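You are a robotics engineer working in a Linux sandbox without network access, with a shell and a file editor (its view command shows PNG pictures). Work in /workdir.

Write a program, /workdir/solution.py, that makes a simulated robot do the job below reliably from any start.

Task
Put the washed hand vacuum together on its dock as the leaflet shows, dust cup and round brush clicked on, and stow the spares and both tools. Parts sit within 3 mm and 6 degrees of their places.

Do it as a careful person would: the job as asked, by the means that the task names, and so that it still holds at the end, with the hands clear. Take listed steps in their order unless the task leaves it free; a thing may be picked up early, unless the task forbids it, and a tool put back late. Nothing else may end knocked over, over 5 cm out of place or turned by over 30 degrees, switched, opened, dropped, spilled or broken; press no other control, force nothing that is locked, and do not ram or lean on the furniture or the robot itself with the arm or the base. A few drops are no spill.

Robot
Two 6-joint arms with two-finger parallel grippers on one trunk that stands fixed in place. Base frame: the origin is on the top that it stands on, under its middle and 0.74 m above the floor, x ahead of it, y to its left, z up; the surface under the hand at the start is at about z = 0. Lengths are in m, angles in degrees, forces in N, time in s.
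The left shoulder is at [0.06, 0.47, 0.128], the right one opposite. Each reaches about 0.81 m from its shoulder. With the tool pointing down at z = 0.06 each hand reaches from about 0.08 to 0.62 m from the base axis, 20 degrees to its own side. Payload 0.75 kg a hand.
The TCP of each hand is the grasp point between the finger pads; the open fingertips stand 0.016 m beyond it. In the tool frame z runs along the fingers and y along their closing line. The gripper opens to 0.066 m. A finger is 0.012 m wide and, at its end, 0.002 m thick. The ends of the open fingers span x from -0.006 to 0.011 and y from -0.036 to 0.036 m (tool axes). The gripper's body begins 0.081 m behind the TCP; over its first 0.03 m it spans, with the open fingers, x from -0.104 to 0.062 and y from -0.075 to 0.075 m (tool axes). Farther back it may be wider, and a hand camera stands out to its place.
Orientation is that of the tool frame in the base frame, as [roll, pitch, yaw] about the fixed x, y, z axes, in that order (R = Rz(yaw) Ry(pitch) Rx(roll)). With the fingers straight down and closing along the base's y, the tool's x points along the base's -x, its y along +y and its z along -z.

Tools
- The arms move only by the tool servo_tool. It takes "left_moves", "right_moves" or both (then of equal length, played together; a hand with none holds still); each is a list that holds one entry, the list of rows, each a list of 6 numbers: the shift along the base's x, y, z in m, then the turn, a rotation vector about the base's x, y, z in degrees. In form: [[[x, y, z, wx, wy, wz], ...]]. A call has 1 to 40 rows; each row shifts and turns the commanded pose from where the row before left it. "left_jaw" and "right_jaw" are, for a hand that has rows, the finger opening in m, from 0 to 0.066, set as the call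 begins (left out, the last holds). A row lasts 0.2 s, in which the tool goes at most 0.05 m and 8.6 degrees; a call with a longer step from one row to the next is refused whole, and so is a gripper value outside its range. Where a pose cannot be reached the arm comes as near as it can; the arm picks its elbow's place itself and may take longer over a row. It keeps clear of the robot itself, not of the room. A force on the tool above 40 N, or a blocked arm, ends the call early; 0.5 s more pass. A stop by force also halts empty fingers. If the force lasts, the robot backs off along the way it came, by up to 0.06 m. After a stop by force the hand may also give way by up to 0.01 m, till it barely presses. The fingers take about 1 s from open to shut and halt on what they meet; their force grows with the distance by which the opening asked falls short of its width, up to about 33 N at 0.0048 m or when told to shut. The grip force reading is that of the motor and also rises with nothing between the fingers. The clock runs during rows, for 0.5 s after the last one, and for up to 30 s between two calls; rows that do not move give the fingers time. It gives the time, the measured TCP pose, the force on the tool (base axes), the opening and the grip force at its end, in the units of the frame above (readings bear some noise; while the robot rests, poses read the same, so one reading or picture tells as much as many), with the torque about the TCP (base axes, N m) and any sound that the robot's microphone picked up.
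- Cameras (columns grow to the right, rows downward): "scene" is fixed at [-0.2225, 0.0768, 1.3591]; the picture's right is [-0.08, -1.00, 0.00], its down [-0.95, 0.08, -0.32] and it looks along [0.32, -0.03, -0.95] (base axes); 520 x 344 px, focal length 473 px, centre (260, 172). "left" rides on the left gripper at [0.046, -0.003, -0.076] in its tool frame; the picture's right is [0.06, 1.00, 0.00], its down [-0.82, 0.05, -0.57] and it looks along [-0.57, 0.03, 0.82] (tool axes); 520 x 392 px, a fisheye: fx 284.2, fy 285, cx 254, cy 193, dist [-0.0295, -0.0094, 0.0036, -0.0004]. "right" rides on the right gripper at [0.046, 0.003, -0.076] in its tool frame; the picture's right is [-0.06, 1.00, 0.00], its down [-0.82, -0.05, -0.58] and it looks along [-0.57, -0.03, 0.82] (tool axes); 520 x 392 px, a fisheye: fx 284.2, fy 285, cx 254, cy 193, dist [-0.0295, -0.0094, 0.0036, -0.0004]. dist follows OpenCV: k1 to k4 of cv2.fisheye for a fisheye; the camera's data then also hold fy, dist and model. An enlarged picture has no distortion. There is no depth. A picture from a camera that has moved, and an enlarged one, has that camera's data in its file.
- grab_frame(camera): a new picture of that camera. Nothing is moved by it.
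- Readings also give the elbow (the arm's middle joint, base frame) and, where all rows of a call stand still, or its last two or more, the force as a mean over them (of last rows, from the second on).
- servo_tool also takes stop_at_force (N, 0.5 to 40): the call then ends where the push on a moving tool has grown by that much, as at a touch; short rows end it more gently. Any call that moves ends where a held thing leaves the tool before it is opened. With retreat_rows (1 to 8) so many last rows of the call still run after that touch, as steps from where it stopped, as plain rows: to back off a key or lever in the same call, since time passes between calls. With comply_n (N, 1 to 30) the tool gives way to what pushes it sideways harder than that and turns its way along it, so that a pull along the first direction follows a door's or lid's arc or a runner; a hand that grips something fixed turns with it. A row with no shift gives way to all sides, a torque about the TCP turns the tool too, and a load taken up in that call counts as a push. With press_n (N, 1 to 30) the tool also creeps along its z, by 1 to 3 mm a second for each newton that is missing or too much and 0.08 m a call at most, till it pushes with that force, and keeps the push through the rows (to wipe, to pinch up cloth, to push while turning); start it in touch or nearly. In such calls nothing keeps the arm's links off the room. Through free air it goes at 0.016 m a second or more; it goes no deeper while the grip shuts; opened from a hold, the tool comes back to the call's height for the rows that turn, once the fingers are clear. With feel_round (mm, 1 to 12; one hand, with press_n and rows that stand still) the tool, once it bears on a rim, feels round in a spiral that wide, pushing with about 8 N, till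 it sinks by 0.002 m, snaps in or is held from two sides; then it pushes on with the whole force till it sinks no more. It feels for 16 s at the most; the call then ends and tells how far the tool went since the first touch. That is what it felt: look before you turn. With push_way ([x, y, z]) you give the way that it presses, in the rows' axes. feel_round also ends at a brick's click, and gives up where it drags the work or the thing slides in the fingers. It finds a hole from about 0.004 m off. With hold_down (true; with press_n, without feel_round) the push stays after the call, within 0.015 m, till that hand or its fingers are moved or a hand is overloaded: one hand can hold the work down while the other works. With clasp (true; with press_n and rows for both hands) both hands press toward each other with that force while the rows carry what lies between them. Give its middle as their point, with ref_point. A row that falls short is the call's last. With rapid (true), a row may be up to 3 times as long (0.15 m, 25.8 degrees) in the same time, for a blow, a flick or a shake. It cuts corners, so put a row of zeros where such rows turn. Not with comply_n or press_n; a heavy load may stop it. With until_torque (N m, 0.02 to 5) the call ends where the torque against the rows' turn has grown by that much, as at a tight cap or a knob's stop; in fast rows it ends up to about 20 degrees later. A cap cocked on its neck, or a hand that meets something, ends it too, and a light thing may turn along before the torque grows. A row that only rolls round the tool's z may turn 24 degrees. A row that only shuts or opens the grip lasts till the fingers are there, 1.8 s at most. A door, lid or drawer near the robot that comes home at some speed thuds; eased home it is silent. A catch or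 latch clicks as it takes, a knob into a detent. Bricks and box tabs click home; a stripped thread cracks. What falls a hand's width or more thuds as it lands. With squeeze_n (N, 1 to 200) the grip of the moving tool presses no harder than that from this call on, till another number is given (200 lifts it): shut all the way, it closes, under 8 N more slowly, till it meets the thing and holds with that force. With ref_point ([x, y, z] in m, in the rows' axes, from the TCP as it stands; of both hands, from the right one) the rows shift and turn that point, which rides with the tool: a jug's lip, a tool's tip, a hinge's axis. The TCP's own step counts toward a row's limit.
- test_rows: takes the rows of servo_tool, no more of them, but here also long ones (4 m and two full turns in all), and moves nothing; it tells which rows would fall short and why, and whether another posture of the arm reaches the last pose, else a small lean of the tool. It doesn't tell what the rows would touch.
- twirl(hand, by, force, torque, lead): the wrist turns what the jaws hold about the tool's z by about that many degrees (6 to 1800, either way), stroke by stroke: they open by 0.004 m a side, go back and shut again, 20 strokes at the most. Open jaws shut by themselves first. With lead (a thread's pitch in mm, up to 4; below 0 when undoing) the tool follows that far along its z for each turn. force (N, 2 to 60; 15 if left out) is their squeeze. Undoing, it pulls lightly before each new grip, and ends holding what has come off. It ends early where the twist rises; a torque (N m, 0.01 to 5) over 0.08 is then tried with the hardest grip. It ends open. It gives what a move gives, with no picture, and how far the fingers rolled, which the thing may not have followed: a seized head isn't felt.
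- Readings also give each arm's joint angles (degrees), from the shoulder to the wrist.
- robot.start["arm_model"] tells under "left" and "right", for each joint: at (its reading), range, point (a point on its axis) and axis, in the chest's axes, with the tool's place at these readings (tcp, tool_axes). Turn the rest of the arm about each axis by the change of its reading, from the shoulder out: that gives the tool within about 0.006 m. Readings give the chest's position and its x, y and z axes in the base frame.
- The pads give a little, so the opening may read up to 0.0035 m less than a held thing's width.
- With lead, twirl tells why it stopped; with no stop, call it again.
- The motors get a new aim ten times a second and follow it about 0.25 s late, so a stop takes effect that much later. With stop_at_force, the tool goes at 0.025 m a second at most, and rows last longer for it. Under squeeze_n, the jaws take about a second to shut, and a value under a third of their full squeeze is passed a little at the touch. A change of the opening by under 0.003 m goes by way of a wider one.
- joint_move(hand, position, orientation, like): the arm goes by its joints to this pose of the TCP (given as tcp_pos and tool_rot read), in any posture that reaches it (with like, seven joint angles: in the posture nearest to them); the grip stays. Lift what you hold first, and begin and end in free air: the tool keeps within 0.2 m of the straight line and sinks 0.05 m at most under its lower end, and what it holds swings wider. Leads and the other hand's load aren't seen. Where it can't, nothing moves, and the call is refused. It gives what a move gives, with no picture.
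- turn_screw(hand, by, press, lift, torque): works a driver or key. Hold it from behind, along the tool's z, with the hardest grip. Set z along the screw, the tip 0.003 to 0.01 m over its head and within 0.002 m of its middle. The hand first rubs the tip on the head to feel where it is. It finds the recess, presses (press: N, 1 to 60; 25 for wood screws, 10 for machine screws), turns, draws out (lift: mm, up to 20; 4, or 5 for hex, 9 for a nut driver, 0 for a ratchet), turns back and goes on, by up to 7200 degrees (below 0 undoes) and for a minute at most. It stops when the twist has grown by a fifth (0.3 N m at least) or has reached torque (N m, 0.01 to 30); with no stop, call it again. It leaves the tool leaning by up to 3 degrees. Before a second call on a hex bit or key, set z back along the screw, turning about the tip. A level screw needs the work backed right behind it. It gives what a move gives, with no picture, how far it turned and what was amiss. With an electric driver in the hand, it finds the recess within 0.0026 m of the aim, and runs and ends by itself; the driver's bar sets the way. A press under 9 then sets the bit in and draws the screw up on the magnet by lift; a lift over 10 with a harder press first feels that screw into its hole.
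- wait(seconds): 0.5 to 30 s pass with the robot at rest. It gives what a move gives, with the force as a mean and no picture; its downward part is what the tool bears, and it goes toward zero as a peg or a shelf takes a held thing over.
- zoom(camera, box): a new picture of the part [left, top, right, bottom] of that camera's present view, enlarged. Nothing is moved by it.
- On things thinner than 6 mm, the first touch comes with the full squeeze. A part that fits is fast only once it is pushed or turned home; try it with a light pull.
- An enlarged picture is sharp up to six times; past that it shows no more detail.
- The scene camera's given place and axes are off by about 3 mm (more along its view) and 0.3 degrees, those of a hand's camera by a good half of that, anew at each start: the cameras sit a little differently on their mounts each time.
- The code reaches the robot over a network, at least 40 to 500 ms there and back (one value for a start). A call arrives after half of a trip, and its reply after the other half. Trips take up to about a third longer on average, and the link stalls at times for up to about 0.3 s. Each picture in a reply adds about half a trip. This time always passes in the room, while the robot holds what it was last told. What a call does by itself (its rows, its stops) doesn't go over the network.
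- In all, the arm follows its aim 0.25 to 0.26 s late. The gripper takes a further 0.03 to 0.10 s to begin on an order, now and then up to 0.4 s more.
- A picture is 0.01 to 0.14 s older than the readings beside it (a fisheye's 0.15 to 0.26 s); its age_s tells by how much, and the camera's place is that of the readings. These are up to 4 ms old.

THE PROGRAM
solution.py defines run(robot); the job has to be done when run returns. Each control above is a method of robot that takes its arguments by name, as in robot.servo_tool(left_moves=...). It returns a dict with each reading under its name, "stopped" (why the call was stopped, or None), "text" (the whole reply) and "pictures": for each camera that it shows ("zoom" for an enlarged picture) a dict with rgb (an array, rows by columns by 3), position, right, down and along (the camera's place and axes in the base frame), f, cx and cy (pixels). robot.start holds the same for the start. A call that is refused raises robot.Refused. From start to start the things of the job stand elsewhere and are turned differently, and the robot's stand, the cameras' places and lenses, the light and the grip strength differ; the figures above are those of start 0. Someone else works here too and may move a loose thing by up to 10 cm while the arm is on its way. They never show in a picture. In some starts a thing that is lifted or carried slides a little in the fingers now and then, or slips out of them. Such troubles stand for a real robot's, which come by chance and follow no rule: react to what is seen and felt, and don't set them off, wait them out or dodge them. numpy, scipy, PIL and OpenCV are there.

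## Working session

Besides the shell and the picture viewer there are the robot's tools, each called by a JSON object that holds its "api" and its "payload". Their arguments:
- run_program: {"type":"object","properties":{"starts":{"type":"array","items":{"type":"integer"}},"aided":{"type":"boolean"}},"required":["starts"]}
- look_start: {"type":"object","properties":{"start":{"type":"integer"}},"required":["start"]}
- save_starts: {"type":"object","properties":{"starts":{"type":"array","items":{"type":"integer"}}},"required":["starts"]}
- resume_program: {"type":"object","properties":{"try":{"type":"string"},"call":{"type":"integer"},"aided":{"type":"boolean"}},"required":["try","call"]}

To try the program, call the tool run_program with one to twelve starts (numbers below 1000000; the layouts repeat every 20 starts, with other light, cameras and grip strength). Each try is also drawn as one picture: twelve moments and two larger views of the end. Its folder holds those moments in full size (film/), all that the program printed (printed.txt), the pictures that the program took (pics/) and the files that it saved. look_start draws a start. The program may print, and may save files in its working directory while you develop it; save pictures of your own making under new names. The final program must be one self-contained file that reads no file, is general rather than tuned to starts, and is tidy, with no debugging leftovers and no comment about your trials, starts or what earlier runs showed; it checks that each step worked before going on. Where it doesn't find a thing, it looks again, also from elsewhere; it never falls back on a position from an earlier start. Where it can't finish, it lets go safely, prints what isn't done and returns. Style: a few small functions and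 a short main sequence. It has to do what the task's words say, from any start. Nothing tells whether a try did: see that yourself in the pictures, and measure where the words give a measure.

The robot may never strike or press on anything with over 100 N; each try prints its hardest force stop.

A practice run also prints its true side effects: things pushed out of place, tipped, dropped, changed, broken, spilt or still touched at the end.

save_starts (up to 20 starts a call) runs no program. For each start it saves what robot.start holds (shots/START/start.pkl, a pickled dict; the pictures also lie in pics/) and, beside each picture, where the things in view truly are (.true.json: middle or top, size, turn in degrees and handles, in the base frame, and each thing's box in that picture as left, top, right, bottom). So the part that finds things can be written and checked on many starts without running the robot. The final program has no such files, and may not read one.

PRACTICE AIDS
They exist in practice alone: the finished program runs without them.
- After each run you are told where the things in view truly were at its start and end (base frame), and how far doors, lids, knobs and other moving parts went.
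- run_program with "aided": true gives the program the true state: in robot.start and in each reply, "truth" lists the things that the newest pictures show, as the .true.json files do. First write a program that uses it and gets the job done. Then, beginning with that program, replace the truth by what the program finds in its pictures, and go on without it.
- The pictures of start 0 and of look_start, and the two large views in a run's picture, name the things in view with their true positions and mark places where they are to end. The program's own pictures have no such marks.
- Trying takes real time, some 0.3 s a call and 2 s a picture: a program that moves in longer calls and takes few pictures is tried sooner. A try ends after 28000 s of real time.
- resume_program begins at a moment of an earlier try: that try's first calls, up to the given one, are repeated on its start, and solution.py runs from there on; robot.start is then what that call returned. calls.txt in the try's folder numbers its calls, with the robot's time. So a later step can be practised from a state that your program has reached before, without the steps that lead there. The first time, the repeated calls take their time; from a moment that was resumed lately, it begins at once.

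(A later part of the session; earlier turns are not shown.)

```bash
cd /workdir/dev; cat src/a_geom.py src/b_shapes.py
```

```text
from collections import namedtuple
from contextlib import suppress
from itertools import chain, product

import cv2
import numpy as np
from scipy.spatial.distance import cdist
from scipy.spatial.transform import Rotation

MM = 0.001
DEG = np.pi / 180
UP = np.array([0.0, 0.0, 1.0])


# ---------------------------------------------------------------- poses

def pose(shift=(0, 0, 0), turn=(0, 0, 0)):
    """A 4x4 pose from a position and a rotation vector."""
    T = np.eye(4)
    T[:3, :3] = cv2.Rodrigues(np.asarray(turn, float))[0]
    T[:3, 3] = shift
    return T


def turned(degrees):
    return pose(turn=UP * degrees * DEG)


def inv(T):
    return np.linalg.inv(T)


def carry(T, points):
    return points @ T[:3, :3].T + T[:3, 3]


def turn_of(T):
    return Rotation.from_matrix(T[:3, :3]).as_rotvec()


def moved(T, step):
    """T shifted by step[:3] and turned about its own origin by step[3:], in base axes."""
    out = pose(turn=step[3:]) @ T if len(step) > 3 else T.copy()
    out[:3, 3] = T[:3, 3] + step[:3]
    return out


def step_between(A, B):
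    return np.r_[B[:3, 3] - A[:3, 3], turn_of(B @ inv(A))]


def norm(v):
    return np.sqrt(np.einsum('...i,...i', v, v))


def unit(v):
    return v / (norm(v)[..., None] + 1e-12)


def yaw_of(T):
    return np.arctan2(T[1, 0], T[0, 0])


def lean_of(T):
    return np.arccos(np.clip(T[2, 2], -1, 1))


# ---------------------------------------------------------------- shapes

# Log brightness, warmth and greenness of each surface, and how much they vary.
COLOURS = {
    'wood': [(0.03, 0.5, 0.02), (0.28, 0.085, 0.04)],
    'white': [(0.5, 0.17, 0.01), (0.35, 0.1, 0.04)],
    'grey': [(-0.05, 0.13, 0), (0.3, 0.08, 0.04)],
    'black': [(-0.85, 0.17, 0), (0.28, 0.17, 0.05)],
    'steel': [(0.2, 0.22, 0.01), (0.45, 0.13, 0.04)],
    'smoke': [(-0.16, 0.23, 0.02), (0.2, 0.09, 0.04)],
    'copper': [(-0.2, 0.7, -0.02), (0.35, 0.22, 0.05)],
    'orange': [(0, 1.25, 0.03), (0.3, 0.2, 0.06)],
    'red': [(-0.1, 1, -0.36), (0.3, 0.2, 0.09)],
    'blue': [(-0.25, -0.43, -0.07), (0.35, 0.15, 0.05)],
    'green': [(-0.25, -0.03, 0.5), (0.35, 0.15, 0.1)],
    'felt': [(-0.3, 0, 0.21), (0.25, 0.12, 0.055)],
    'print': [(0.35, 0.14, 0.01), (0.6, 0.1, 0.04)],
    'drab': [(-0.3, 0.1, 0), (1.2, 0.25, 0.06)],
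}


def outline(z, half_x, half_y, corner):
    """48 points round a rounded rectangle; a circle if all three sizes are equal."""
    angle = (np.arange(48) + 0.5) * np.pi / 24
    way = np.c_[np.cos(angle), np.sin(angle)]
    return np.c_[np.sign(way) * [half_x - corner, half_y - corner] + corner * way, np.full(48, z)]


def section(row):
    """(z, radius) or (z, half x, half y, corner radius) in mm, as four numbers in m."""
    sizes = [v for v in row if not isinstance(v, str)]
    return np.array(sizes if len(sizes) == 4 else sizes + sizes[1:] * 2, float) * MM


def edge_samples(start, end, side_a, side_b, sharp, spacing):
    """Rows of (point, direction, the normals to both sides, sharpness) along line pieces."""
    run = np.r_[0, np.cumsum(norm(end - start))]
    spots = np.interp(np.arange(spacing / 2, run[-1] - 1e-9, spacing), run, np.arange(len(run)))
    piece, along = spots.astype(int), (end - start)[spots.astype(int)]
    return np.c_[start[piece] + (spots - piece)[:, None] * along, unit(along), side_a[piece], side_b[piece],
                 np.full(len(piece), sharp)]


def side_gap(x, y, half_x, half_y, corner):
    dx, dy = abs(x) - half_x + corner, abs(y) - half_y + corner
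    return np.hypot(dx.clip(0), dy.clip(0)) + np.maximum(dx, dy).clip(None, 0) - corner


class Solid:
    """A stack of sections. A section that names a colour shows as an edge, with that colour
    above it. Marks are patches on the two end faces; a bore runs from its section to the top."""

    def __init__(self, rows, marks=(), bore=None, spacing=2.03):
        self.rows = np.array([section(row) for row in rows])
        self.inward, self.bore = None, bore and section(bore)
        self.edges = self.find_edges(rows, marks, spacing * MM)
        self.skin = self.find_skin(rows, marks, 1.3 * spacing * MM)

    def at(self, shift, turn=(0, 0, 0)):
        """Shift and turn the solid within its shape, in mm and degrees."""
        T = pose(np.array(shift) * MM, np.array(turn) * DEG)
        self.inward, turning = inv(T), T[:3, :3].T
        self.edges[:, :3], self.skin[:, :3] = carry(T, self.edges[:, :3]), carry(T, self.skin[:, :3])
        self.edges[:, 3:12] = self.edges[:, 3:12] @ np.kron(np.eye(3), turning)
        self.skin[:, 5:] = self.skin[:, 5:] @ turning
        return self

    def find_edges(self, rows, marks, spacing):
        rings = np.array([outline(*row) for row in self.rows])
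        after = np.roll(rings, -1, axis=1)
        top = np.tile(UP, (48, 1))
        walls = unit(np.cross(after[:-1] - rings[1:], after[1:] - rings[:-1]))
        faces = [-top, *walls, top]
        edges = [edge_samples(rings[i], after[i], faces[i], faces[i + 1], isinstance(row[-1], str), spacing)
                 for i, row in enumerate(rows)]
        edges += [edge_samples(rings[i], rings[i + 1], wall, np.roll(wall, 1, axis=0), 0, spacing)
                  for i, wall in enumerate(walls)]
        for x, row in marks:
            ring, face = outline(*section(row)) + [x * MM, 0, 0], top if row[0] else faces[0]
            edges.append(edge_samples(ring, np.roll(ring, -1, axis=0), face, face, 1, spacing))
        return np.vstack(edges)

    def find_skin(self, rows, marks, spacing):
        """Rows of (point, radius, colour number, normal) of spots that cover the surface."""
        half = np.array([*self.rows[:, 1:3].max(axis=0), self.rows[-1, 0] / 2])
        grid = np.stack(np.meshgrid(*[-np.arange(-h, h + spacing, spacing) for h in half]), axis=-1).reshape(-1, 3)
        grid += UP * half
        near = grid[abs(self.gap(grid)) < spacing / 2]
        normals = unit(np.array([self.gap(near + d) - self.gap(near - d) for d in np.eye(3) * spacing / 2]).T)
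        points = near - normals * self.gap(near)[:, None]
        colour = np.zeros(len(points))
        for row in rows:
            if row[-1] in COLOURS:
                colour[points[:, 2] > (row[0] - 0.1) * MM] = list(COLOURS).index(row[-1])
        for x, row in marks:
            inside = side_gap(points[:, 0] - x * MM, points[:, 1], *section(row)[1:]) < 0
            colour[inside & (abs(points[:, 2] - row[0] * MM) < MM)] = list(COLOURS).index(row[-1])
        return np.c_[points, np.full(len(points), spacing), colour, normals]

    def gap(self, points):
        """About how far points lie outside the solid (below 0: inside)."""
        x, y, z = np.moveaxis(points if self.inward is None else carry(self.inward, points), -1, 0)
        side = side_gap(x, y, *(np.interp(z, self.rows[:, 0], self.rows[:, i]) for i in (1, 2, 3)))
        above = np.maximum(z - self.rows[-1, 0], self.rows[0, 0] - z)
        gap = np.hypot(side.clip(0), above.clip(0)) + np.maximum(side, above).clip(None, 0)
        if self.bore is None:
            return gap
        return np.maximum(gap, np.minimum(z - self.bore[0], -side_gap(x, y, *self.bore[1:])))


class Shape:
    def __init__(self, *solids, clear=False):
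        self.solids, self.clear = solids, clear
        self.edges = np.vstack([solid.edges for solid in solids])
        self.skin = np.random.default_rng(0).permutation(np.vstack([solid.skin for solid in solids]))
        self.height = self.edges[:, 2].max()
        self.middle = UP * self.height / 2
        self.radius = norm(self.edges[:, :2]).max()
        self.reach = np.hypot(self.radius, self.height / 2)
        self.round = bool(np.all(solids[0].rows[:, 1] == solids[0].rows[:, 2]))

    def gap(self, points):
        return np.min([solid.gap(points) for solid in self.solids], axis=0)

    def hides(self, points, eye, margin):
        """Which points the shape hides from an eye (all in its own frame)."""
        ray = unit(eye - points)
        to_middle = self.middle - points
        nearest = np.sum(to_middle * ray, axis=1)
        ball = self.reach + abs(margin)
        half = np.sqrt((ball ** 2 - norm(to_middle) ** 2 + nearest ** 2).clip(0))
        first, last = (nearest - half).clip(MM), np.minimum(nearest + half, norm(eye - points))
        hidden = last > first
        if hidden.any():
            depth = np.linspace(first[hidden], last[hidden], 32)[..., None]
            hidden[hidden] = self.gap(points[hidden] + depth * ray[hidden]).min(axis=0) < margin
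        return hidden

    def seen_edges(self, eye):
        """Points and directions of the lines that the shape shows to an eye in its own frame."""
        E = self.edges
        ray = eye - E[:, :3]
        front_a, front_b = np.sum(ray * E[:, 6:9], axis=1) > 0, np.sum(ray * E[:, 9:12], axis=1) > 0
        E = E[(front_a != front_b) | (E[:, 12] > 0) & (front_a | self.clear)]
        if not self.clear:
            E = E[~self.hides(E[:, :3], eye, -0.15 * MM)]
        return E[:, :3], E[:, 3:6]


PEG = [(32, 11, 'grey'), (50, 11), (52, 10, 'grey')]
SOCKET = (0, (0, 12, 'black'))
SHAPES = {
    'dock': Shape(Solid([(0, 147.5, 52.5, 10.5, 'black'), (8.5, 147.5, 52.5, 10.5),
                         (8.51, 150, 55, 12.3, 'white'), (32, 150, 55, 12.3, 'white')],
                        [(-122, (32, 15.8, 'black')), (-66, (32, 20.8, 15.8, 0.1, 'black')),
                         (0, (32, 23.3, 'black'))], spacing=4),
                  Solid(PEG).at([64, 0, 0]), Solid(PEG).at([116, 0, 0])),
    'motor': Shape(Solid([(0, 19.7, 'white'), (4, 22.5), (66, 22.5), (88.5, 27), (114, 27, 'copper'),
                          (121, 27, 'white'), (125, 27), (125.01, 22.5), (131, 22.5), (133, 21.1)],
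                         [(0, (133, 14.1, 'white'))], bore=(109, 13.5))),
    'disc': Shape(Solid([(0, 11, 'green'), (1.2, 12.4), (10.9, 12.4), (12.1, 11.2)], [(0, (12.3, 10.15, 'felt'))])),
    'filter': Shape(Solid([(0, 11.2, 'orange'), (2, 12.7), (12, 12.7), (12.01, 14.9), (16, 14.9, 'white'),
                           (50, 14.9, 'orange'), (53, 14.9), (55, 13)])),
    'guard': Shape(Solid([(0, 19.6, 'steel'), (48.8, 19.6), (52, 17, 'steel')], [(0, (0, 16.6, 'steel'))])),
    'cup': Shape(Solid([(0, 27.6, 'smoke'), (6.2, 27.6, 'smoke'), (6.21, 27), (68, 27), (77, 23.5), (85, 11.2),
                        (103, 11.2), (105, 10)]), clear=True),
    'brush': Shape(Solid([(0, 15.5, 'black'), (22.2, 15.5, 'copper'), (26.4, 15.5, 'black'), (34, 20.5),
                          (41.5, 20.3), (56, 22)])),
    'battery': Shape(Solid([(0, 18.4, 13.4, 0.5, 'black'), (1.5, 20, 15, 2), (52, 20, 15, 2, 'red'),
                            (60.5, 20, 15, 2.5), (62, 18.5, 13.5, 1)])),
    'crevice': Shape(Solid([(0, 15.4, 'grey'), (26, 15.4), (46, 13.6, 7, 4.5), (115, 12, 5, 3, 'grey')],
                           [SOCKET, (0, (115.1, 10, 3, 0.1, 'black'))])),
    'upholstery': Shape(Solid([(0, 15.4, 'blue'), (26, 15.4), (50, 10, 28, 6.5), (60, 8, 28, 1.5, 'blue')],
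                              [SOCKET, (0, (60.1, 7.9, 26, 0.1, 'black'))])),
}
```

```bash
cd /workdir/dev; cat src/c_view.py
```

```text
# ---------------------------------------------------------------- pictures

class View:
    """A picture with its camera; frame is the camera's pose (x right, y down, z ahead)."""

    def __init__(self, picture):
        self.rgb = picture['rgb'].astype(np.float32)
        self.frame = np.eye(4)
        self.frame[:3, :3] = Rotation.from_matrix(
            np.array([picture[axis] for axis in ('right', 'down', 'along')]).T).as_matrix()
        self.frame[:3, 3] = picture['position']
        self.focal = np.array([picture['f'], picture.get('fy', picture['f'])])
        self.centre = np.array([picture['cx'], picture['cy']]) - 0.5
        self.fisheye = picture['dist'] if picture.get('model') == 'fisheye' else None
        self.free = np.zeros(self.rgb.shape[:2], np.float32)
        self.free[3:-3, 3:-3] = 1
        if self.fisheye is not None:
            rows, columns = np.indices(self.free.shape)
            self.free *= np.hypot(columns - self.centre[0], rows - self.centre[1]) < 0.96 * self.focal[0]
        self.blockers, self.balls = [], np.zeros((0, 4))
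        self.tone = cv2.GaussianBlur(self.rgb + 25, (0, 0), 0.8)

    def project(self, points):
        x, y, z = np.moveaxis(carry(inv(self.frame), points), -1, 0)
        if self.fisheye is None:
            scale = 1 / z.clip(1e-3)
        else:
            off = np.hypot(x, y) + 1e-9
            angle = np.arctan2(off, z)
            scale = angle * np.polyval([*self.fisheye[::-1], 1], angle.clip(0, 1.6) ** 2) / off
        return np.stack([x * scale, y * scale], axis=-1) * self.focal + self.centre

    def lines(self, points, directions):
        """Pixels of edge points, and the way across the edge at each."""
        pixels = self.project(points)
        along = unit(self.project(points + 1e-4 * directions) - pixels)
        return pixels, along[..., ::-1] * [1, -1]

    def box(self, points):
        """The part of the picture to enlarge so that it shows the points."""
        pixels, size = self.project(points), np.array(self.free.shape[::-1])
        form = size if self.fisheye is None else size[[1, 1]]
        half = form * np.clip((np.ptp(pixels, axis=0) / form).max(), 1 / 6, 1) / 2
        middle = np.clip((pixels.min(axis=0) + pixels.max(axis=0)) / 2, half, size - half)
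        return np.round(np.r_[middle - half, middle + half]).astype(int).tolist()


def snap(robot, camera, box=None):
    if box is None:
        return View(robot.grab_frame(camera=camera)['pictures'][camera])
    return View(robot.zoom(camera=camera, box=box)['pictures']['zoom'])


def around(T, radius, low, high):
    """Points on two rings about a pose's z axis."""
    return carry(T, np.vstack([outline(z, radius, radius, radius)[::4] for z in (low, high)]))


def sample(image, pixels):
    flat = pixels.reshape(-1, 2).astype(np.float32)
    grid = np.resize(flat, (len(flat) // 1000 + 1, 1000, 2))
    values = cv2.remap(image, grid, None, cv2.INTER_LINEAR, borderMode=cv2.BORDER_REPLICATE)
    return values.reshape(-1, *image.shape[2:])[:len(flat)].reshape(pixels.shape[:-1] + image.shape[2:])


def in_sight(eye, points, solids, balls):
    """Which points are hidden neither by solids (shape, pose) nor by balls."""
    ray, to_ball = points - eye, balls[:, :3] - eye
    along = np.clip(unit(ray) @ to_ball.T, 0, norm(ray)[:, None])
    seen = np.all(norm(to_ball - along[..., None] * unit(ray)[:, None]) > balls[:, 3], axis=1)
    for shape, T in solids:
        if not shape.clear:
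            seen[seen] = ~shape.hides(carry(inv(T), points[seen]), carry(inv(T), eye), 0.8 * MM)
    return seen


def edges_in_view(view, things, T, others=()):
    """The visible edge points and directions of things (shape, pose) that ride on pose T."""
    eye = view.frame[:3, 3]
    placed = [(shape, T @ place) for shape, place in things]
    others = [*others, *[(shape, view.frame @ place) for shape, place in view.blockers]]
    found = []
    for i, (shape, place) in enumerate(placed):
        points, directions = shape.seen_edges(carry(inv(place), eye))
        points, directions = carry(place, points), directions @ place[:3, :3].T
        found.append(np.c_[points, directions][in_sight(eye, points, placed[:i] + placed[i + 1:] + others, view.balls)])
    found = np.vstack(found)
    return found[:, :3], found[:, 3:]


def edge_peaks(view, pixels, across, reach):
    """For each edge point, how clear an edge lies at each half pixel across it, and just where."""
    steps = np.arange(-reach - 1.5, reach + 1.75, 0.5)
    spots = pixels[:, None] + steps[:, None] * across[:, None]
    along = (across[:, ::-1] * [1, -1])[:, None]
    tone = sum(sample(view.tone, spots + k * along) for k in (-1.5, 0, 1.5)) / 3
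    change = tone[:, 4:] - tone[:, :-4]
    grey = change.mean(axis=-1)
    slope = np.hypot(grey, 2 * norm(change - grey[..., None]))
    before, here, after = slope[:, :-2], slope[:, 1:-1], slope[:, 2:]
    peak = (here > before) & (here >= after) & (sample(view.free, spots[:, 3:-3]) > 0.99)
    offsets = steps[3:-3] + 0.25 * peak * (after - before) / (2 * here - before - after + 1e-9)
    contrast = here / tone[:, 3:-3].mean(axis=-1)
    return peak * contrast ** 2 / (contrast ** 2 + 0.06 ** 2) * (1 + contrast.clip(0, 0.5)) / 1.5, offsets


def pixel_rates(view, points, across, origin):
    """How far edge points go across themselves for each of the six small motions of their body."""
    base = view.project(points)
    slope = np.stack([np.sum((view.project(points + 1e-5 * axis) - base) * across, axis=1) / 1e-5
                      for axis in np.eye(3)], axis=1)
    return np.c_[slope, np.cross(points - origin, slope)]


class Fit:
    def __init__(self, T, score, spread, count):
        self.T, self.score, self.spread, self.count = T, score, spread, count


def fit_edges(view, things, T, guess, doubt, others, widths):
    """Draw pose T onto the picture's edges. doubt is the covariance of the guess."""
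    stiffness = np.linalg.inv(doubt)
    for width in widths:
        points, directions = edges_in_view(view, things, T, others)
        pixels, across = view.lines(points, directions)
        inside = sample(view.free, pixels) > 0.99
        if inside.sum() < 15:
            return Fit(guess, 0, doubt, 0)
        points, pixels, across = points[inside], pixels[inside], across[inside]
        clear, offsets = edge_peaks(view, pixels, across, np.ceil(2.5 * width + 1))
        rates = pixel_rates(view, points, across, T[:3, 3])
        to_guess, step, each = step_between(T, guess), np.zeros(6), np.arange(len(points))
        for _ in range(5):
            pull = clear * np.exp(-0.5 * ((offsets - (rates @ step)[:, None]) / width) ** 2)
            best = pull.argmax(axis=1)
            weighted = rates.T * pull[each, best] / (1.5 * width) ** 2
            spread = np.linalg.inv(weighted @ rates + stiffness)
            step = spread @ (weighted @ offsets[each, best] + stiffness @ to_guess)
        T = moved(T, step)
    return Fit(T, pull[each, best].mean(), spread, len(points))


def likely_starts(view, things, guess, doubt, others, count):
    """Poses near the guess at which the outline lies on edges, by shifting it over the picture."""
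    points, directions = edges_in_view(view, things, guess, others)
    pixels, across = view.lines(points, directions)
    inside = np.flatnonzero(sample(view.free, pixels) > 0.99)
    if len(inside) < 15:
        return [guess]
    inside = inside[::len(inside) // 150 + 1]
    points, pixels, across = points[inside], pixels[inside], across[inside]
    flow = np.array([pixel_rates(view, points, axis, guess[:3, 3]).mean(axis=0) for axis in np.eye(2)])
    scatter = flow @ doubt @ flow.T
    to_step = doubt @ flow.T @ np.linalg.inv(scatter)
    reach = int(np.clip(3 * np.sqrt(scatter.diagonal().max()), 4, 70))
    side = np.arange(-reach, reach + 1, 2)
    shifts = np.stack(np.meshgrid(side, side), axis=-1)
    clear, _ = edge_peaks(view, pixels, across, 2 * reach)
    clear = cv2.GaussianBlur(cv2.dilate(clear, np.ones((1, 7))), (9, 1), 2)
    rates = pixel_rates(view, points, across, guess[:3, 3]) @ to_step
    column = np.round(2 * shifts @ rates.T).astype(int) + clear.shape[1] // 2
    score = clear[np.arange(len(points)), column.clip(0, clear.shape[1] - 1)].mean(axis=-1)
    score -= 0.005 * np.sum(shifts @ np.linalg.inv(scatter) * shifts, axis=-1)
    peaks = score == cv2.dilate(score, np.ones((3, 3)))
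    order = np.argsort(-score[peaks])[:count]
    return [moved(guess, to_step @ shift) for shift in shifts[peaks][order]]


def locate(view, things, guess, doubt, others=(), tries=4, widths=(4, 2, 1.2, 0.8)):
    """The best fit of things near a guess."""
    def merit(fit):
        off = step_between(guess, fit.T)
        return fit.score - 0.004 * off @ np.linalg.solve(doubt, off)

    starts = likely_starts(view, things, guess, doubt, others, tries)
    return max((fit_edges(view, things, T, guess, doubt, others, widths) for T in starts), key=merit)


def doubt_of(side, height, lean, yaw):
    """A covariance from standard deviations in mm and degrees."""
    return np.diag(np.array([side * MM, side * MM, height * MM, lean * DEG, lean * DEG, yaw * DEG]) ** 2)
```

```bash
cd /workdir/dev; cat src/d_arm.py
```

```text
# ---------------------------------------------------------------- arms

OPEN = 66 * MM
PAD = np.array([2.5, 0, 8]) * MM
FINGER_ROWS = [(0, 5.4, 0.6, 0.05), (50, 16.2, 9.2, 0.05)]
FINGER_END = Shape(Solid(FINGER_ROWS, spacing=1))
FINGER = Shape(Solid(FINGER_ROWS + [(59, 18, 11, 0.05), (68, 27, 12, 0.05), (78, 28, 12, 0.05),
                                    (95, 19, 12, 0.05)]))

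# An arm's errors: of the six joint readings, of its foot's place, and a rest at the tool (shift and
# turn) that holds only near the present posture.
ERROR_MEAN = np.r_[0, 0.25 * DEG, np.zeros(6), 3.5 * MM, np.zeros(6)]
ERROR_DOUBT = np.diag(np.r_[np.array([1, 0.4, 0.4, 3.2, 1.4, 2.7]) * DEG,
                            np.array([8, 8, 2, 2, 2, 2]) * MM, np.full(3, 0.6 * DEG)] ** 2)
REST = np.arange(15) >= 9


class Trouble(Exception):
    """A step did not work out; lost is a thing whose place is no longer known."""

    def __init__(self, message, lost=None):
        super().__init__(message)
        self.lost = lost


class Slip(Trouble):
    """The held part has left the fingers."""


def gripper_balls(opening):
    """Balls (x, y, z, radius) that fill the hand, in the tool frame; the fingers come first."""
    finger = [(3, 1, 13, 3.5), (4, 3, 5, 5), (5, 4.5, -4, 6), (6, 7, -15, 8), (7, 10, -28, 11),
              (9, 14, -42, 13), (18, 17, -57, 14), (8, 18, -70, 14)]
    balls = [(2.5 + i * x, j * (y + opening / MM / 2), z, r)
             for x, y, z, r in finger for i in (-1, 1) for j in (-1, 1)]
    balls += [(x, y, -90, 17) for x in (-6, 11) for y in np.linspace(-65, 65, 8)]
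    balls += [(-3, 0, z, 37) for z in range(-118, -205, -28)]
    balls += [(54, 0, -82, 13), (35, 0, -86, 9), (-50, 0, -128, 22)]
    balls += [(x, y, z, 22) for x, z in ((-72, -127), (-93, -121)) for y in (-8, 8)]
    return np.array(balls) * MM


def about(axis, angles):
    return Rotation.from_euler(axis, angles).as_matrix()


def lever(arm):
    """Turns a small motion of a body into the same motion told for a point that lies arm farther."""
    return np.block([[np.eye(3), np.cross(arm, np.eye(3))], [np.zeros((3, 3)), np.eye(3)]])


def doubt_moved(doubt, arm):
    return lever(arm) @ doubt @ lever(arm).T


def give(q):
    """How far the joints sag under the arm's weight, and how far friction holds them back."""
    upper, fore, hand = np.sin(np.cumsum(q[[1, 2, 4]]))
    weight = np.array([0, 0.6 * upper + 0.4 * fore + 0.1 * hand, fore + 0.25 * hand, 0, hand, 0])
    return (weight * [0, 1.8, 0.35, 0, 0.3, 0] * DEG,
            (abs(weight) * [0, 0.95, 0, 0, 0, 0] + [0.16, 0.45, 0.45, 0.1, 0.17, 0.15]) * DEG)


class Arm:
    """One arm. It keeps track of how its true pose differs from the readings (error, doubt),
    of the joint angles that its motors are told (aim) and of how far they fall short (trim).
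    It is adrift while the aim is only roughly known, as after a move that was cut short."""

    def __init__(self, robot, name, team):
        self.robot, self.name, self.team = robot, name, team
        model = robot.start['arm_model'][name]
        joints = np.array([*model['point'][1:6:2], model['tcp']])
        self.shoulder = joints[0] + robot.start['chest position']
        self.lengths = norm(np.diff(joints, axis=0))
        self.error, self.doubt = ERROR_MEAN, ERROR_DOUBT.copy()
        self.load = self.grip = self.first_grip = self.held_width = self.empty_trim = None
        self.clicked, self.adrift, self.free_height = False, False, 0
        self.read(robot.start)
        self.aim, self.trim = self.q - give(self.q)[0] / 2, np.array([0, 0.4, 0, 0, 0, 0]) * DEG
        zero = (self.q - np.delete(model['at'], 2) * DEG) * [0, 1, 1, 0, 0, 0]
        self.low, self.high = np.delete(model['range'], 2, axis=0).T * DEG + zero
        self.low[[2, 4]] = 12 * DEG, 6 * DEG
        self.lens = View(robot.start['pictures'][name])
        self.mount = self.find_mount(self.lens)
        self.lens.frame = self.mount @ inv(self.reading) @ self.lens.frame

    def read(self, reply):
        self.reading = pose(reply[self.name + '_tcp_pos'])
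        self.reading[:3, :3] = about('xyz', np.array(reply[self.name + '_tool_rot']) * DEG)
        self.q = self.solve(self.reading[None])[0]
        self.opening = reply[self.name + '_opening']
        self.force = np.array(reply[self.name + '_wrist_force'])  #D
        self.place_tool()

    def place_tool(self):
        self.tool = self.posture(self.q[None])[0][0]
        if self.load:
            self.load.T = self.tool @ self.grip

    @property
    def other(self):
        return self.team[self is self.team[0]]

    def fingers(self, shape):
        return [(shape, pose([PAD[0], side * (self.opening / 2 + 0.6 * MM), 16 * MM],
                             [np.pi + side * 11.8 * DEG, 0, 0])) for side in (1, -1)]

    def find_mount(self, view):
        """How far the camera sits off its given place on the tool, from where it sees the fingers."""
        fit = locate(view, self.fingers(FINGER_END), self.reading, doubt_of(2, 2, 0.15, 0.15), tries=2)
        return inv(fit.T) @ self.reading if fit.score > 0.35 else np.eye(4)

    def look(self, at=None):
        """A picture from the hand; if points are given, one that is enlarged to show them."""
        view = snap(self.robot, self.name, None if at is None else self.lens.box(carry(inv(self.tool), at)))
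        view.frame = self.tool @ self.mount @ inv(self.reading) @ view.frame
        view.blockers = [(shape, inv(view.frame) @ self.tool @ place) for shape, place in self.fingers(FINGER)]
        view.balls = self.other.body()
        return view

    def rates(self, T):
        """How a pose that rides on the tool changes with each of the arm's errors."""
        poses = self.posture(self.q + 1e-5 * np.eye(6))[0]
        joints = np.array([step_between(self.tool, S) for S in poses]).T / 1e-5
        return lever((T - self.tool)[:3, 3]) @ np.c_[joints, np.eye(6, 3), np.eye(6)]

    def doubt_at(self, T):
        return self.rates(T) @ self.doubt @ self.rates(T).T

    def loosen(self, T, doubt):
        self.doubt[9:, 9:] += doubt_moved(doubt, (self.tool - T)[:3, 3])

    def correct(self, seeming, true, doubt):
        """Take in that what seemed to this arm to have one pose truly has another, within a doubt."""
        before, tool = self.doubt_at(true), true @ inv(seeming) @ self.tool
        gain = self.doubt @ self.rates(true).T @ inv(before)
        self.doubt = self.doubt - gain @ (before - doubt) @ gain.T
        self.error = self.error + gain @ step_between(seeming, true)
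        self.place_tool()
        self.error[REST] += step_between(self.tool, tool)
        self.place_tool()

    def solve(self, poses):
        """Joint angles for read poses; a pose out of reach gets a straight elbow."""
        upper, fore, hand = self.lengths
        wrist = poses[:, :3, 3] - hand * poses[:, :3, 2] - self.shoulder
        waist = np.arctan2(wrist[:, 1], wrist[:, 0])
        elbow = np.arccos(np.clip((norm(wrist) ** 2 - upper ** 2 - fore ** 2) / (2 * upper * fore), -1, 1))
        lift = (np.arctan2(norm(wrist[:, :2]), wrist[:, 2])
                - np.arctan2(fore * np.sin(elbow), upper + fore * np.cos(elbow)))
        M = about('ZY', np.c_[waist, lift + elbow]).transpose(0, 2, 1) @ poses[:, :3, :3]
        return np.c_[waist, lift, elbow, np.arctan2(M[:, 1, 2], M[:, 0, 2]),
                     np.arccos(M[:, 2, 2].clip(-1, 1)), np.arctan2(M[:, 2, 1], -M[:, 2, 0])]

    def joints_for(self, poses):
        """Joint readings for true poses."""
        poses = np.array(poses)
        poses[:, :3, :3] = pose(turn=-self.error[12:])[:3, :3] @ poses[:, :3, :3]
        poses[:, :3, 3] -= self.error[6:9] + self.error[9:12]
        return self.solve(poses) - self.error[:6]

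    def forward(self, q):
        """Read poses, elbows and wrists for rows of joint angles."""
        upper, fore, hand = self.lengths
        elbow = self.shoulder + upper * about('ZY', q[:, :2])[:, :, 2]
        forearm = about('ZY', np.c_[q[:, 0], q[:, 1] + q[:, 2]])
        wrist = elbow + fore * forearm[:, :, 2]
        poses = np.tile(np.eye(4), (len(q), 1, 1))
        poses[:, :3, :3] = forearm @ about('ZYZ', q[:, 3:])
        poses[:, :3, 3] = wrist + hand * poses[:, :3, 2]
        return poses, elbow, wrist

    def posture(self, q):
        """True poses, elbows and wrists for rows of joint readings."""
        poses, elbow, wrist = self.forward(q + self.error[:6])
        shift = self.error[6:9] + self.error[9:12]
        poses[:, :3, :3] = pose(turn=self.error[12:])[:3, :3] @ poses[:, :3, :3]
        poses[:, :3, 3] += shift
        return poses, elbow + shift, wrist + shift

    def leeway(self, q):
        return np.minimum(q - self.low, self.high - q).min(axis=1)

    def balls(self, q, hand):
        """For rows of joint angles, the balls of the hand given and those that fill the forearm."""
        poses, elbow, wrist = self.posture(q)
        centres = np.hstack([hand[:, :3] @ poses[:, :3, :3].transpose(0, 2, 1) + poses[:, None, :3, 3],
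                             wrist[:, None] + np.linspace(0.1, 1, 8)[:, None] * (elbow - wrist)[:, None]])
        radii = np.r_[hand[:, 3], [0.04] * 3, [0.058] * 3, [0.07] * 2]
        return np.dstack([centres, np.tile(radii, (len(q), 1))])

    def body(self):
        """Balls that fill the whole arm as it stands."""
        upper = about('ZY', self.q[:2] - [0, 11.3 * DEG])[:, 2] * np.linspace(0.02, 0.3, 15)[:, None]
        return np.vstack([self.balls(self.q[None], gripper_balls(self.opening))[0],
                          np.c_[self.shoulder + upper, [0.05] * 3 + [0.037] * 9 + [0.052] * 3]])

    def send(self, rows, **options):
        """One call of the servo."""
        before = self.q
        reply = self.robot.servo_tool(**{self.name + '_moves': [np.round(rows, 6).tolist()]}, **options)
        for arm in self.team:
            arm.read(reply)
            arm.clicked |= 'snap' in str(reply.get('heard'))
        kept = np.exp(-abs(self.q - before).max() / (40 * DEG) * REST)
        self.error = self.error * kept
        self.doubt = self.doubt * np.outer(kept, kept) + ERROR_DOUBT * (1 - kept ** 2)
        self.place_tool()
        reply['short'] = bool(reply['stopped']) or 'out of reach' in reply['text']
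        if reply['short']:
            self.aim, self.adrift = self.q - give(self.q)[0] + self.trim, True
        if self.load and (self.opening < 0.7 * self.held_width or 'left the tool' in str(reply['stopped'])):
            part = self.unload()
            self.set_jaw(self.held_width)
            raise Slip(f'the {part.kind} slipped out of the fingers', part)
        return reply

    def load_with(self, part):
        self.grip = self.first_grip = inv(self.tool) @ part.T
        self.load, self.held_width, self.empty_trim, self.clicked = part, self.opening, self.trim, False

    def unload(self):
        part, self.load, self.trim = self.load, None, self.empty_trim
        return part

    def drive(self, aims, rest=1, **options):
        """Tell the motors a series of joint angles, then rest for some rows."""
        rows = np.vstack([rows_through(self.forward(np.array([self.aim, *aims]))[0]), np.zeros((rest, 6))])
        self.aim = aims[-1]
        for first in range(0, len(rows), 40):
            reply = self.send(rows[first:first + 40], **options)
            if reply['short']:
                break
        return reply

    def follow(self, path, pace=25 * MM, free=True, **options):
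        """Go along a path of joint angles, leading each joint by what it gives.
        In free air, what is left over at the end sets the trim or the aim right."""
        path = np.vstack([self.q, path])
        size = np.maximum(norm(np.diff(self.forward(path)[0][:, :3, 3], axis=0)) / pace,
                          abs(np.diff(path, axis=0)).max(axis=1) / (8 * DEG))
        clock = np.r_[0, np.cumsum(size + 1e-9)]
        ticks = np.linspace(0, clock[-1], int(clock[-1]) + 2)
        path = np.array([np.interp(ticks, clock, joint) for joint in path.T]).T
        sag, band = give(self.q)
        side, aims = np.clip((self.aim - self.trim + sag - self.q) / band, -0.8, 0.8), []
        for before, q in zip(path, path[1:]):
            sag, band = give(q)
            side = np.clip(side + (q - before) / (0.05 * band + 0.04 * DEG), -1, 1)
            aims.append(q - sag + band * side + self.trim)
        reply = self.drive(aims, 3 if pace > 10 * MM else 1, **options)
        miss = path[-1] - self.q
        if free and reply['short'] and abs(miss).max() > DEG:
            raise Trouble('the arm fell short of its goal')
        if free and not reply['short']:
            if self.adrift or abs(miss).max() > 2 * DEG:
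                self.aim, self.adrift = self.aim - miss, False
            else:
                self.trim = np.clip(self.trim + 0.3 * miss / max(1, abs(miss).max() / DEG), -3 * DEG, 3 * DEG)
            log('follow', len(aims), step_between(self.forward(path[-1:])[0][0], self.reading) / [MM, MM, MM, DEG, DEG, DEG], self.trim / DEG, side[1:3])  #D
        return reply

    def line(self, start, end):
        """Joint angles along the straight way between two true poses."""
        step = step_between(start, end)
        count = int(max(norm(step[:3]) / (8 * MM), norm(step[3:]) / (4 * DEG))) + 1
        return self.joints_for([moved(start, step * (i + 1) / count) for i in range(count)])

    def go(self, T, pace=15 * MM, **options):
        path = self.line(self.tool, T)
        if self.leeway(path)[-1] < -5 * DEG or abs(np.diff([self.q, *path], axis=0)).max() > 1:
            raise Trouble('the pose is out of reach')
        return self.follow(path, pace, **options)

    def settle(self, T, within, tries=3, point=PAD):
        """Go to T till a point of the tool is within (sideways, up or down) of its place."""
        for _ in range(tries):
            miss = carry(T, point) - carry(self.tool, point)
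            turn = norm(step_between(self.tool, T)[3:])
            if norm(miss[:2]) < within[0] and abs(miss[2]) < within[1] and turn < DEG:
                return
            self.go(T)

    def retreat(self):
        """Back off from work that has failed: straight up with a part, else up and away."""
        way = UP if self.load else unit(UP - self.tool[:3, 2])
        rise, self.free_height = self.free_height - self.tool[2, 3], 0
        if rise > 12 * MM:
            self.go(moved(self.tool, way * rise / way[2]), 6 * MM)

    def set_jaw(self, opening):
        opening = float(min(opening, OPEN))
        for _ in range(3 if opening else 1):
            if abs(self.opening - opening) > 2 * MM:
                self.send(np.zeros((1, 6)), **{self.name + '_jaw': opening})


def rows_through(poses):
    """Servo rows that lead through poses."""
    rows = []
    for A, B in zip(poses, poses[1:]):
        row = step_between(A, B) / [1, 1, 1, DEG, DEG, DEG]
        count = int(max(norm(row[:3]) / 0.049, norm(row[3:]) / 8.5)) + 1
        rows += [row / count] * count
    return np.array(rows)
```

```bash
cd /workdir/dev; cat src/e_plan.py
```

```text
# ---------------------------------------------------------------- the table and ways across it

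MAST = np.array([*[(-0.34 * (z - 90), 0, z, 28) for z in range(110, 530, 20)],
                 *[(-133, 0, z, 62) for z in range(560, 770, 40)]]) * MM
MAST_FOOT = Shape(Solid([(0, 49, 'drab'), (48, 49), (65, 44), (68, 34), (105, 30)], spacing=3))
ARM_FOOT = Shape(Solid([(0, 105, 'drab'), (13, 105)], spacing=5),
                 Solid([(0, 67, 'drab'), (80, 57), (90, 45), (165, 45)], spacing=5),
                 Solid([(0, 70, 47, 15, 'drab'), (55, 70, 47, 15)], spacing=5).at([-132, 0, 0]))
LEAFLET = Shape(Solid([(0, 210, 149, 0.5, 'print'), (1.5, 210, 149, 0.5)], spacing=8).at([0, -25, 132], [62, 0, 0]),
                Solid([(0, 210, 94, 0.5, 'print'), (1.5, 210, 94, 0.5)], spacing=8))
LEAFLET.edges = LEAFLET.solids[0].edges
WALL_BEHIND = 0.11
STOCK = ['dock', 'leaflet', 'motor', 'battery', 'upholstery', 'filter', 'filter', 'disc', 'brush', 'cup',
         'crevice', 'guard']


class Thing:
    """A thing on the table. It is doubtful if it may rest in any way; step is the one that has
    seated it, merit tells how well the scene camera has shown it, and not_at where it is not."""

    def __init__(self, kind, T=None):
        self.kind, self.T, self.doubtful, self.step, self.merit, self.not_at = kind, T, False, None, 0, []
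        self.shape = LEAFLET if kind == 'leaflet' else SHAPES[kind]

    @property
    def middle(self):
        return carry(self.T, self.shape.middle)

    def bounds(self, margin):
        return around(self.T, self.shape.radius + margin, -margin, self.shape.height + margin)


class World:
    """The arms, the things whose places are known, those whose places are not, and the tool poses
    at which the present step has had a setback."""

    def __init__(self, robot):
        self.robot, self.things, self.lost, self.arms = robot, [], [Thing(kind) for kind in STOCK], []
        self.arms += [Arm(robot, name, self.arms) for name in ('left', 'right')]
        self.scene, self.tried = View(robot.start['pictures']['scene']), []

    def look(self, at=None):
        """A picture from the scene camera; if points are given, one that is enlarged to show them."""
        view = snap(self.robot, 'scene', None if at is None else self.scene.box(at))
        view.balls = np.vstack([MAST, *[arm.body() for arm in self.arms]])
        return view

    def put(self, thing, T):
        thing.T, thing.merit = T, 0
        if thing in self.lost:
            self.lost.remove(thing)
            self.things.append(thing)
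        if thing.kind == 'dock':
            for part in self.seated():
                part.T = self.goal(part.step)

    def accept(self, part, step):
        part.step, part.doubtful, self.tried = step, False, []
        self.put(part, self.goal(step))

    def lose(self, thing):
        if thing in self.things:
            self.things.remove(thing)
            self.lost = sorted([*self.lost, thing], key=lambda thing: STOCK.index(thing.kind))
            thing.doubtful, thing.step = thing.kind in GRIPS, None

    def one(self, kind):
        return next((thing for thing in self.things if thing.kind == kind), None)

    def standing(self):
        """The known things that no hand holds."""
        return [thing for thing in self.things if all(thing is not arm.load for arm in self.arms)]

    def seated(self):
        return [thing for step in STEPS for thing in self.things if thing.step is step]

    def open_steps(self):
        return [step for step in STEPS if all(thing.step is not step for thing in self.things)]

    def next_step(self):
        return next(iter(self.open_steps()), None)

    def goal(self, step):
        return self.one('dock').T @ pose([step.x * MM, 0, step.home * MM])

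    def guides(self, step):
        return [self.one(kind) for kind in step.guides]

    def on_dock(self):
        """The dock, and all that sits on it."""
        return [self.one('dock'), *self.seated()]

    def under(self, goal):
        """The seated parts that are in line with a goal, from the bottom up."""
        return [part for part in self.seated() if norm((part.T - goal)[:2, 3]) < 0.02]

    def placed(self, but=()):
        """Shapes and poses of all that stands on the table, the robot's feet included."""
        feet = [(ARM_FOOT, pose(arm.shoulder * [1, 1, 0])) for arm in self.arms]
        return [(thing.shape, thing.T) for thing in self.things if thing not in but] + feet + [(MAST_FOOT, pose())]

    def gaps(self, balls, but=(), more=np.zeros((0, 4))):
        """How far balls stay from the things, the wall, the robot's stand and more balls, up to 0.05 m."""
        flat = balls.reshape(-1, 4)
        centres, gap = flat[:, :3], flat[:, 3] + 0.05
        for shape, T in self.placed(but):
            near = norm(centres - carry(T, shape.middle)) < shape.reach + gap
            gap[near] = np.minimum(gap[near], shape.gap(carry(inv(T), centres[near])))
        if self.one('leaflet'):
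            gap = np.minimum(gap, self.one('leaflet').T[0, 3] + WALL_BEHIND - centres[:, 0])
        others = np.vstack([MAST, more])
        gap = np.minimum(gap, (cdist(centres, others[:, :3]) - others[:, 3]).min(axis=1))
        return (gap - flat[:, 3]).reshape(balls.shape[:-1])

    def room(self, arm, q, hand, but=()):
        """For rows of joint angles, how far each of the arm's balls stays from anything."""
        balls = arm.balls(q, hand)
        keep_out = np.vstack([arm.other.body() + [0, 0, 0, 15 * MM], [*arm.shoulder[:2], 0.04, 0.11]])
        return np.minimum(self.gaps(balls, but, keep_out), balls[..., 2] - balls[..., 3])

    def staleness(self, poses):
        """A cost for tool poses that are like those that have been tried in vain."""
        rows = [(np.reshape(some, (-1, 4, 4)) * [1, 1, 1, 10]).reshape(-1, 16) for some in (poses, self.tried)]
        return 4 * np.exp(-2 * cdist(*rows) ** 2).sum(axis=1)


def part_balls(shape):
    rows = shape.solids[0].rows
    heights = np.linspace(0.1, 0.9, 5) * shape.height
    reach = np.hypot(*(rows[:, 1:3] - rows[:, 3:]).T) + rows[:, 3]
    return np.c_[np.zeros((5, 2)), heights, np.interp(heights, rows[:, 0], reach) + 2 * MM]


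def loaded_hand(arm):
    hand = gripper_balls(arm.opening)
    if arm.load is None:
        return hand
    load = part_balls(arm.load.shape)
    return np.vstack([hand, np.c_[carry(arm.grip, load[:, :3]), load[:, 3]]])


def joint_line(a, b):
    return np.linspace(a, b, int(abs(b - a).max() / (2.5 * DEG)) + 2)[1:]


def ways_out(arm, q):
    """Short joint paths that lead from a posture up and back into freer air."""
    T = arm.posture(q[None])[0][0]
    inward = unit((arm.shoulder - T[:3, 3]) * [1, 1, 0])
    shifts = [UP * 0.04, UP * 0.1, UP * 0.18, UP * 0.26, -0.06 * T[:3, 2], inward * 0.06 + UP * 0.04,
              inward * 0.1 + UP * 0.12, inward * 0.16 + UP * 0.22]
    ways = [np.vstack([q, arm.line(T, moved(T, shift))]) for shift in shifts]
    return [q[None]] + [way for way in ways if arm.leeway(way)[-1] > 0 and abs(np.diff(way, axis=0)).max() < 0.3]


def shortened(path, clear):
    for shares in np.sort(np.random.default_rng(0).random((80, 2))):
        first, last = (shares * len(path)).astype(int)
        piece = joint_line(path[first], path[last])
        if clear(piece).all():
            path = np.vstack([path[:first + 1], piece, path[last + 1:]])
    return path


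def detours(ends, outs, ins, clear):
    """Joint paths that come of growing the ways from both ends toward random postures till they meet."""
    draws = np.random.default_rng(0).uniform([0, -0.4, -0.6, 0.35], [1, 0.4, 0.8, 1.9], (200, 4))
    for share, swing, lift, elbow in draws:
        via = ends[0] + share * (ends[1] - ends[0])
        via[[0, 1, 2, 4]] = via[0] + swing, lift, elbow, np.clip(via[[1, 2, 4]].sum() - lift - elbow, 0.3, 2)
        for ways in (outs, ins):
            way = min(ways, key=lambda way: norm(way[-1] - via))
            piece = joint_line(way[-1], via)
            ways.append(np.vstack([way, piece[np.minimum.accumulate(clear(piece))]]))
        if np.allclose(outs[-1][-1], ins[-1][-1]):
            yield shortened(np.vstack([outs[-1], ins[-1][::-1]]), clear)


def find_way(world, arm, goal):
    """A short joint path to a pose that keeps clear of everything."""
    hand = loaded_hand(arm)
    ends = np.vstack([arm.q, arm.joints_for([goal])])
    at_ends, room_at_ends = arm.balls(ends, hand), world.room(arm, ends, hand, [arm.load])

    def clear(path):
        away = norm(arm.balls(path, hand) - at_ends[:, None])
        wanted = (room_at_ends[:, None] - 3 * MM + 0.1 * away).min(axis=0).clip(None, 30 * MM)
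        return np.all(world.room(arm, path, hand, [arm.load]) >= wanted - less, axis=1)

    def length(path):
        return norm(np.diff(arm.forward(path)[0][:, :3, 3], axis=0)).sum()

    for less in (0, 5 * MM, 15 * MM):
        outs, ins = ([way for way in ways_out(arm, q) if clear(way).all()] for q in ends)
        paths = [np.vstack([a, joint_line(a[-1], b[-1]), b[::-1]]) for a in outs for b in ins]
        for path in chain(sorted(paths, key=length), detours(ends, outs, ins, clear)):
            if clear(path).all():
                log('way', len(outs), len(paths), less / MM, length(path), 'DETOUR' * all(path is not p for p in paths))  #D
                return path
    raise Trouble('there is no clear way')


def travel(world, arm, goal):
    """Go to a pose in free air. Its height is what the arm backs off to if its work there fails."""
    arm.free_height = 0
    arm.follow(find_way(world, arm, goal), 35 * MM)
    arm.free_height = goal[2, 3]


def park(world, arm):
    """Take an arm out to its side, where it hides little of the table."""
    arm.retreat()
    goal = pose(arm.shoulder * [1, 1, 0]) @ turned(12 * np.sign(arm.shoulder[1])) @ pose([0.38, 0, 0.23], [0, np.pi, 0])
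    if norm(step_between(arm.tool, goal)[:3]) > 0.04:
        travel(world, arm, moved(goal, UP * 0.05 * bool(arm.load)))


def park_both(world):
    for arm in sorted(world.arms, key=lambda arm: arm.tool[2, 3] - arm.free_height):
        park(world, arm)


def viewpoint(world, arm, points, but=(), distance=0.2, slope=25, side=0):
    """A tool pose from which the hand's camera has a free view of points."""
    middle = points.mean(axis=0)
    ahead = np.arctan2(*(middle - arm.shoulder)[1::-1]) + side * DEG
    options = list(product(range(-60, 61, 15), (-10, 0, 12, 25), (0, 0.04, 0.09), (-12, 0, 15)))
    poses = []
    for swing, steeper, farther, off in options:
        down = (slope + steeper) * DEG
        turn = pose(middle, UP * (ahead + swing * DEG))
        eye = (distance + farther) * np.array([-np.cos(down), 0, np.sin(down)])
        poses.append(turn @ pose(eye, [0, down + (125 - off) * DEG, 0]) @ pose(-arm.lens.frame[:3, 3]))
    q = arm.joints_for(poses)
    room = world.room(arm, q, gripper_balls(OPEN)).min(axis=1)
    cost = norm(np.array(options) / [50, 20, 0.06, 25]) ** 2 + ((0.04 - room).clip(0) / 0.012) ** 2
    cost += world.staleness(poses)
    cost[(room < 15 * MM) | (arm.leeway(q) < 10 * DEG)] = np.inf
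    best = (np.inf, None)
    for i in np.argsort(cost):
        if cost[i] < best[0]:
            seen = in_sight((poses[i] @ arm.lens.frame)[:3, 3], points, world.placed(but), arm.other.body())
            best = min(best, (cost[i] + 15 * (1 - seen.mean()), i))
    if best[1] is None:
        raise Trouble('there is no place to look from')
    log('viewpoint', options[best[1]], best[0], cost[best[1]])  #D
    return poses[best[1]]


# ---------------------------------------------------------------- grips

# For each part: (width, height of the pads, turn of the closing line or None for any, best tilt).
GRIPS = {
    'motor': [(54, 106, None, 10)],
    'disc': [(25, 15.5, None, 0)],
    'filter': [(30, 45, None, 20)],
    'guard': [(39, 39, None, 20)],
    'cup': [(22, 97, None, 10)],
    'brush': [(43, 45, None, 30)],
    'battery': [(30, 50, 0, 25), (40, 50, 90, 25)],
    'crevice': [(11, 95, 0, 20), (25, 95, 90, 20)],
    'upholstery': [(20, 52, 90, 20), (56, 55, 0, 20)],
}
LYING_GRIPS = {**GRIPS, 'motor': [(45, 58, None, 0)], 'disc': [(25, 12, None, 0)],
               'crevice': [(13, 65, 0, 0), (26, 65, 90, 0), (31, 20, None, 0)]}
Hold = namedtuple('Hold', 'cost arm width opening pose')


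def grip_pose(height, heading, tilt, roll=0):
    """The tool's pose on a part: the pads on its axis, the fingers leaning toward the heading."""
    return (pose(UP * height * MM) @ turned(heading) @ pose(turn=[0, np.pi - tilt * DEG, 0]) @ turned(roll)
            @ pose(-PAD))


def headings(turn):
    return range(0, 360, 15) if turn is None else (turn, turn + 180)


def backed_off(T, by=60 * MM):
    return moved(T, by * unit(UP - T[:3, 2]))


def pose_costs(world, arm, poses, opening, rise, but):
    """How awkward it is to work at each pose, to come down to it by rise and to back off from it."""
    costs = np.full(len(poses), np.inf)
    chosen = np.flatnonzero([T[2, 2] < -0.3 and abs(T[2, 1]) < 0.26 for T in poses])
    if not len(chosen):
        return costs
    q = arm.joints_for([S for T in np.array(poses)[chosen]
                        for S in (T, moved(T, UP * rise / 2), moved(T, UP * rise), backed_off(T))])
    leeway, q = arm.leeway(q).reshape(-1, 4).min(axis=1) / DEG, q.reshape(-1, 4, 6)
    usable = (leeway > 8) & (np.ptp(q, axis=1).max(axis=1) < 1)
    if not usable.any():
        return costs
    chosen, leeway, q = chosen[usable], leeway[usable], q[usable]
    gaps = world.room(arm, np.vstack(q), gripper_balls(min(opening, OPEN)), but).reshape(len(q), 4, -1).min(axis=1) / MM
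    clear = gaps.min(axis=1) > -2
    gaps[:, :24] += np.repeat([20, 18, 15, 11, 7, 3], 4)
    room = gaps.min(axis=1)
    twist = (abs(q[:, 0, 3]) + abs(q[:, 0, 5]) / 2) / DEG
    fold = (q[:, 0, 2] + abs(q[:, 0, 5]) / 8) / DEG
    slant = np.array(poses)[chosen, 2, 1]
    cost = norm(np.c_[(25 - room).clip(0) / 8, (14 - room).clip(0) / 1.4, (35 - leeway).clip(0) / 14,
                      twist / 90, (fold - 142).clip(0) / 3, slant / 0.1]) ** 2
    costs[chosen] = np.where(clear & (room > 4), cost, np.inf)
    return costs + world.staleness(poses)


def holds(world, part, T, rise=40 * MM):
    """For each arm, grip and tilt, the easiest hold on an upright part that has pose T."""
    found = []
    for arm, (width, height, turn, easy), tilt in product(world.arms, GRIPS[part.kind], range(-30, 71, 10)):
        poses = [grip_pose(height, heading, tilt) for heading in headings(turn)]
        cost = pose_costs(world, arm, [T @ G for G in poses], (width + 18) * MM, rise, [part, *world.under(T)])
        found.append(Hold(cost.min() + ((tilt - easy) / 28) ** 2, arm, width * MM, (width + 22) * MM,
                          poses[cost.argmin()]))
    return found


def best_pair(takes, puts):
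    """The cost of the easiest way from one pose of a part to another, and the hold at each."""
    take, put = min(zip(takes, puts), key=lambda pair: pair[0].cost + pair[1].cost)
    return take.cost + put.cost, take, put


def odd_grips(part):
    """Widths and tool poses for a part that rests in any way: near its top, near its foot, end to end."""
    shape, rows = part.shape, part.shape.solids[0].rows / MM
    length, turns = shape.height / MM, [None] if shape.round else [0, 90]
    for (width, height, turn, _), tilt in product(LYING_GRIPS[part.kind], range(0, 131, 10)):
        if tilt > 45 or length - height < 60:
            yield width, [grip_pose(height, heading, tilt) for heading in headings(turn)]
    for turn, tilt in product(turns, range(90, 181, 15)):
        height = min(14, length / 2)
        width = 2 * np.interp(height, rows[:, 0], rows[:, 1 if turn else 2])
        yield width, [grip_pose(height, heading, tilt) for heading in headings(turn)]
    if length < 63:
        yield length, [grip_pose(length / 2, heading, 90, roll) for heading in headings(None) for roll in (90, 270)]


def odd_holds(world, part):
    """The holds on a part that has fallen or stands awkwardly, with the fingertips kept off the ground."""
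    ground, found = carry(part.T, part.shape.edges[:, :3])[:, 2].min(), []
    tips = np.array([[-3, 0, 16], [8, 0, 16]]) * MM
    for arm, (width, grips), margin in product(world.arms, odd_grips(part), (22, 8)):
        poses = [part.T @ G for G in grips]
        poses = [moved(T, UP * max(0, ground + 3 * MM - carry(T, tips)[:, 2].min())) for T in poses]
        opening = min((width + margin) * MM, OPEN)
        cost = pose_costs(world, arm, poses, opening, 40 * MM, [part])
        found.append(Hold(cost.min() + 20 / (opening / MM - width), arm, width * MM, opening,
                          inv(part.T) @ poses[cost.argmin()]))
    return sorted((hold for hold in found if hold.cost < np.inf), key=lambda hold: hold.cost)


def free_spots(world, part, radius):
    """Points of the table with room for a part."""
    spots = np.array([(x, y, 0.03, radius) for x in np.arange(0.14, 0.5, 0.05) for y in np.arange(-0.3, 0.31, 0.06)])
    return spots[world.gaps(spots, [part]) > 35 * MM, :3] * [1, 1, 0]


def righting_costs(world, part, poses):
    """For poses of a lying part, how awkward it is to take it so that it can be stood up."""
    return np.min([pose_costs(world, arm, np.array(poses) @ grip_pose(height, heading, 60), (width + 22) * MM,
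                              40 * MM, [part])
                   for arm in world.arms for width, height, turn, _ in LYING_GRIPS[part.kind]
                   for heading in headings(turn)], axis=0)


def places_aside(world, arm, part, grip, width):
    """Costs and poses of the ways to put down a part that is held so; upright if it can be."""
    shape = part.shape
    for extra, sides in ((0, [(0, 0)]), (30, stable_sides(shape, 90)[1:-1]), (60, [(180, 0)])):
        rests = [rest.T @ turned(spin) for rest in rests_on(shape, sides)[::2]
                 for spin in headings(None if shape.round else 0)]
        rests = [T for T in rests if (T @ inv(grip))[2, 2] < -0.3 and abs((T @ inv(grip))[2, 1]) < 0.26]
        spots = free_spots(world, part, shape.reach if extra else shape.radius)
        poses = np.array([moved(T, spot) for T in rests[::len(rests) // 30 + 1] for spot in spots])
        costs = pose_costs(world, arm, [T @ inv(grip) for T in poses], width + 18 * MM, 35 * MM, [part])
        costs += [extra + norm(T[:2, 3] - [0.25, 0]) / 0.1 for T in poses]
        if np.isfinite(costs).any():
            best = np.argsort(costs)[:min(300, np.isfinite(costs).sum())]
            return costs[best], poses[best]
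    return [np.inf], []
```

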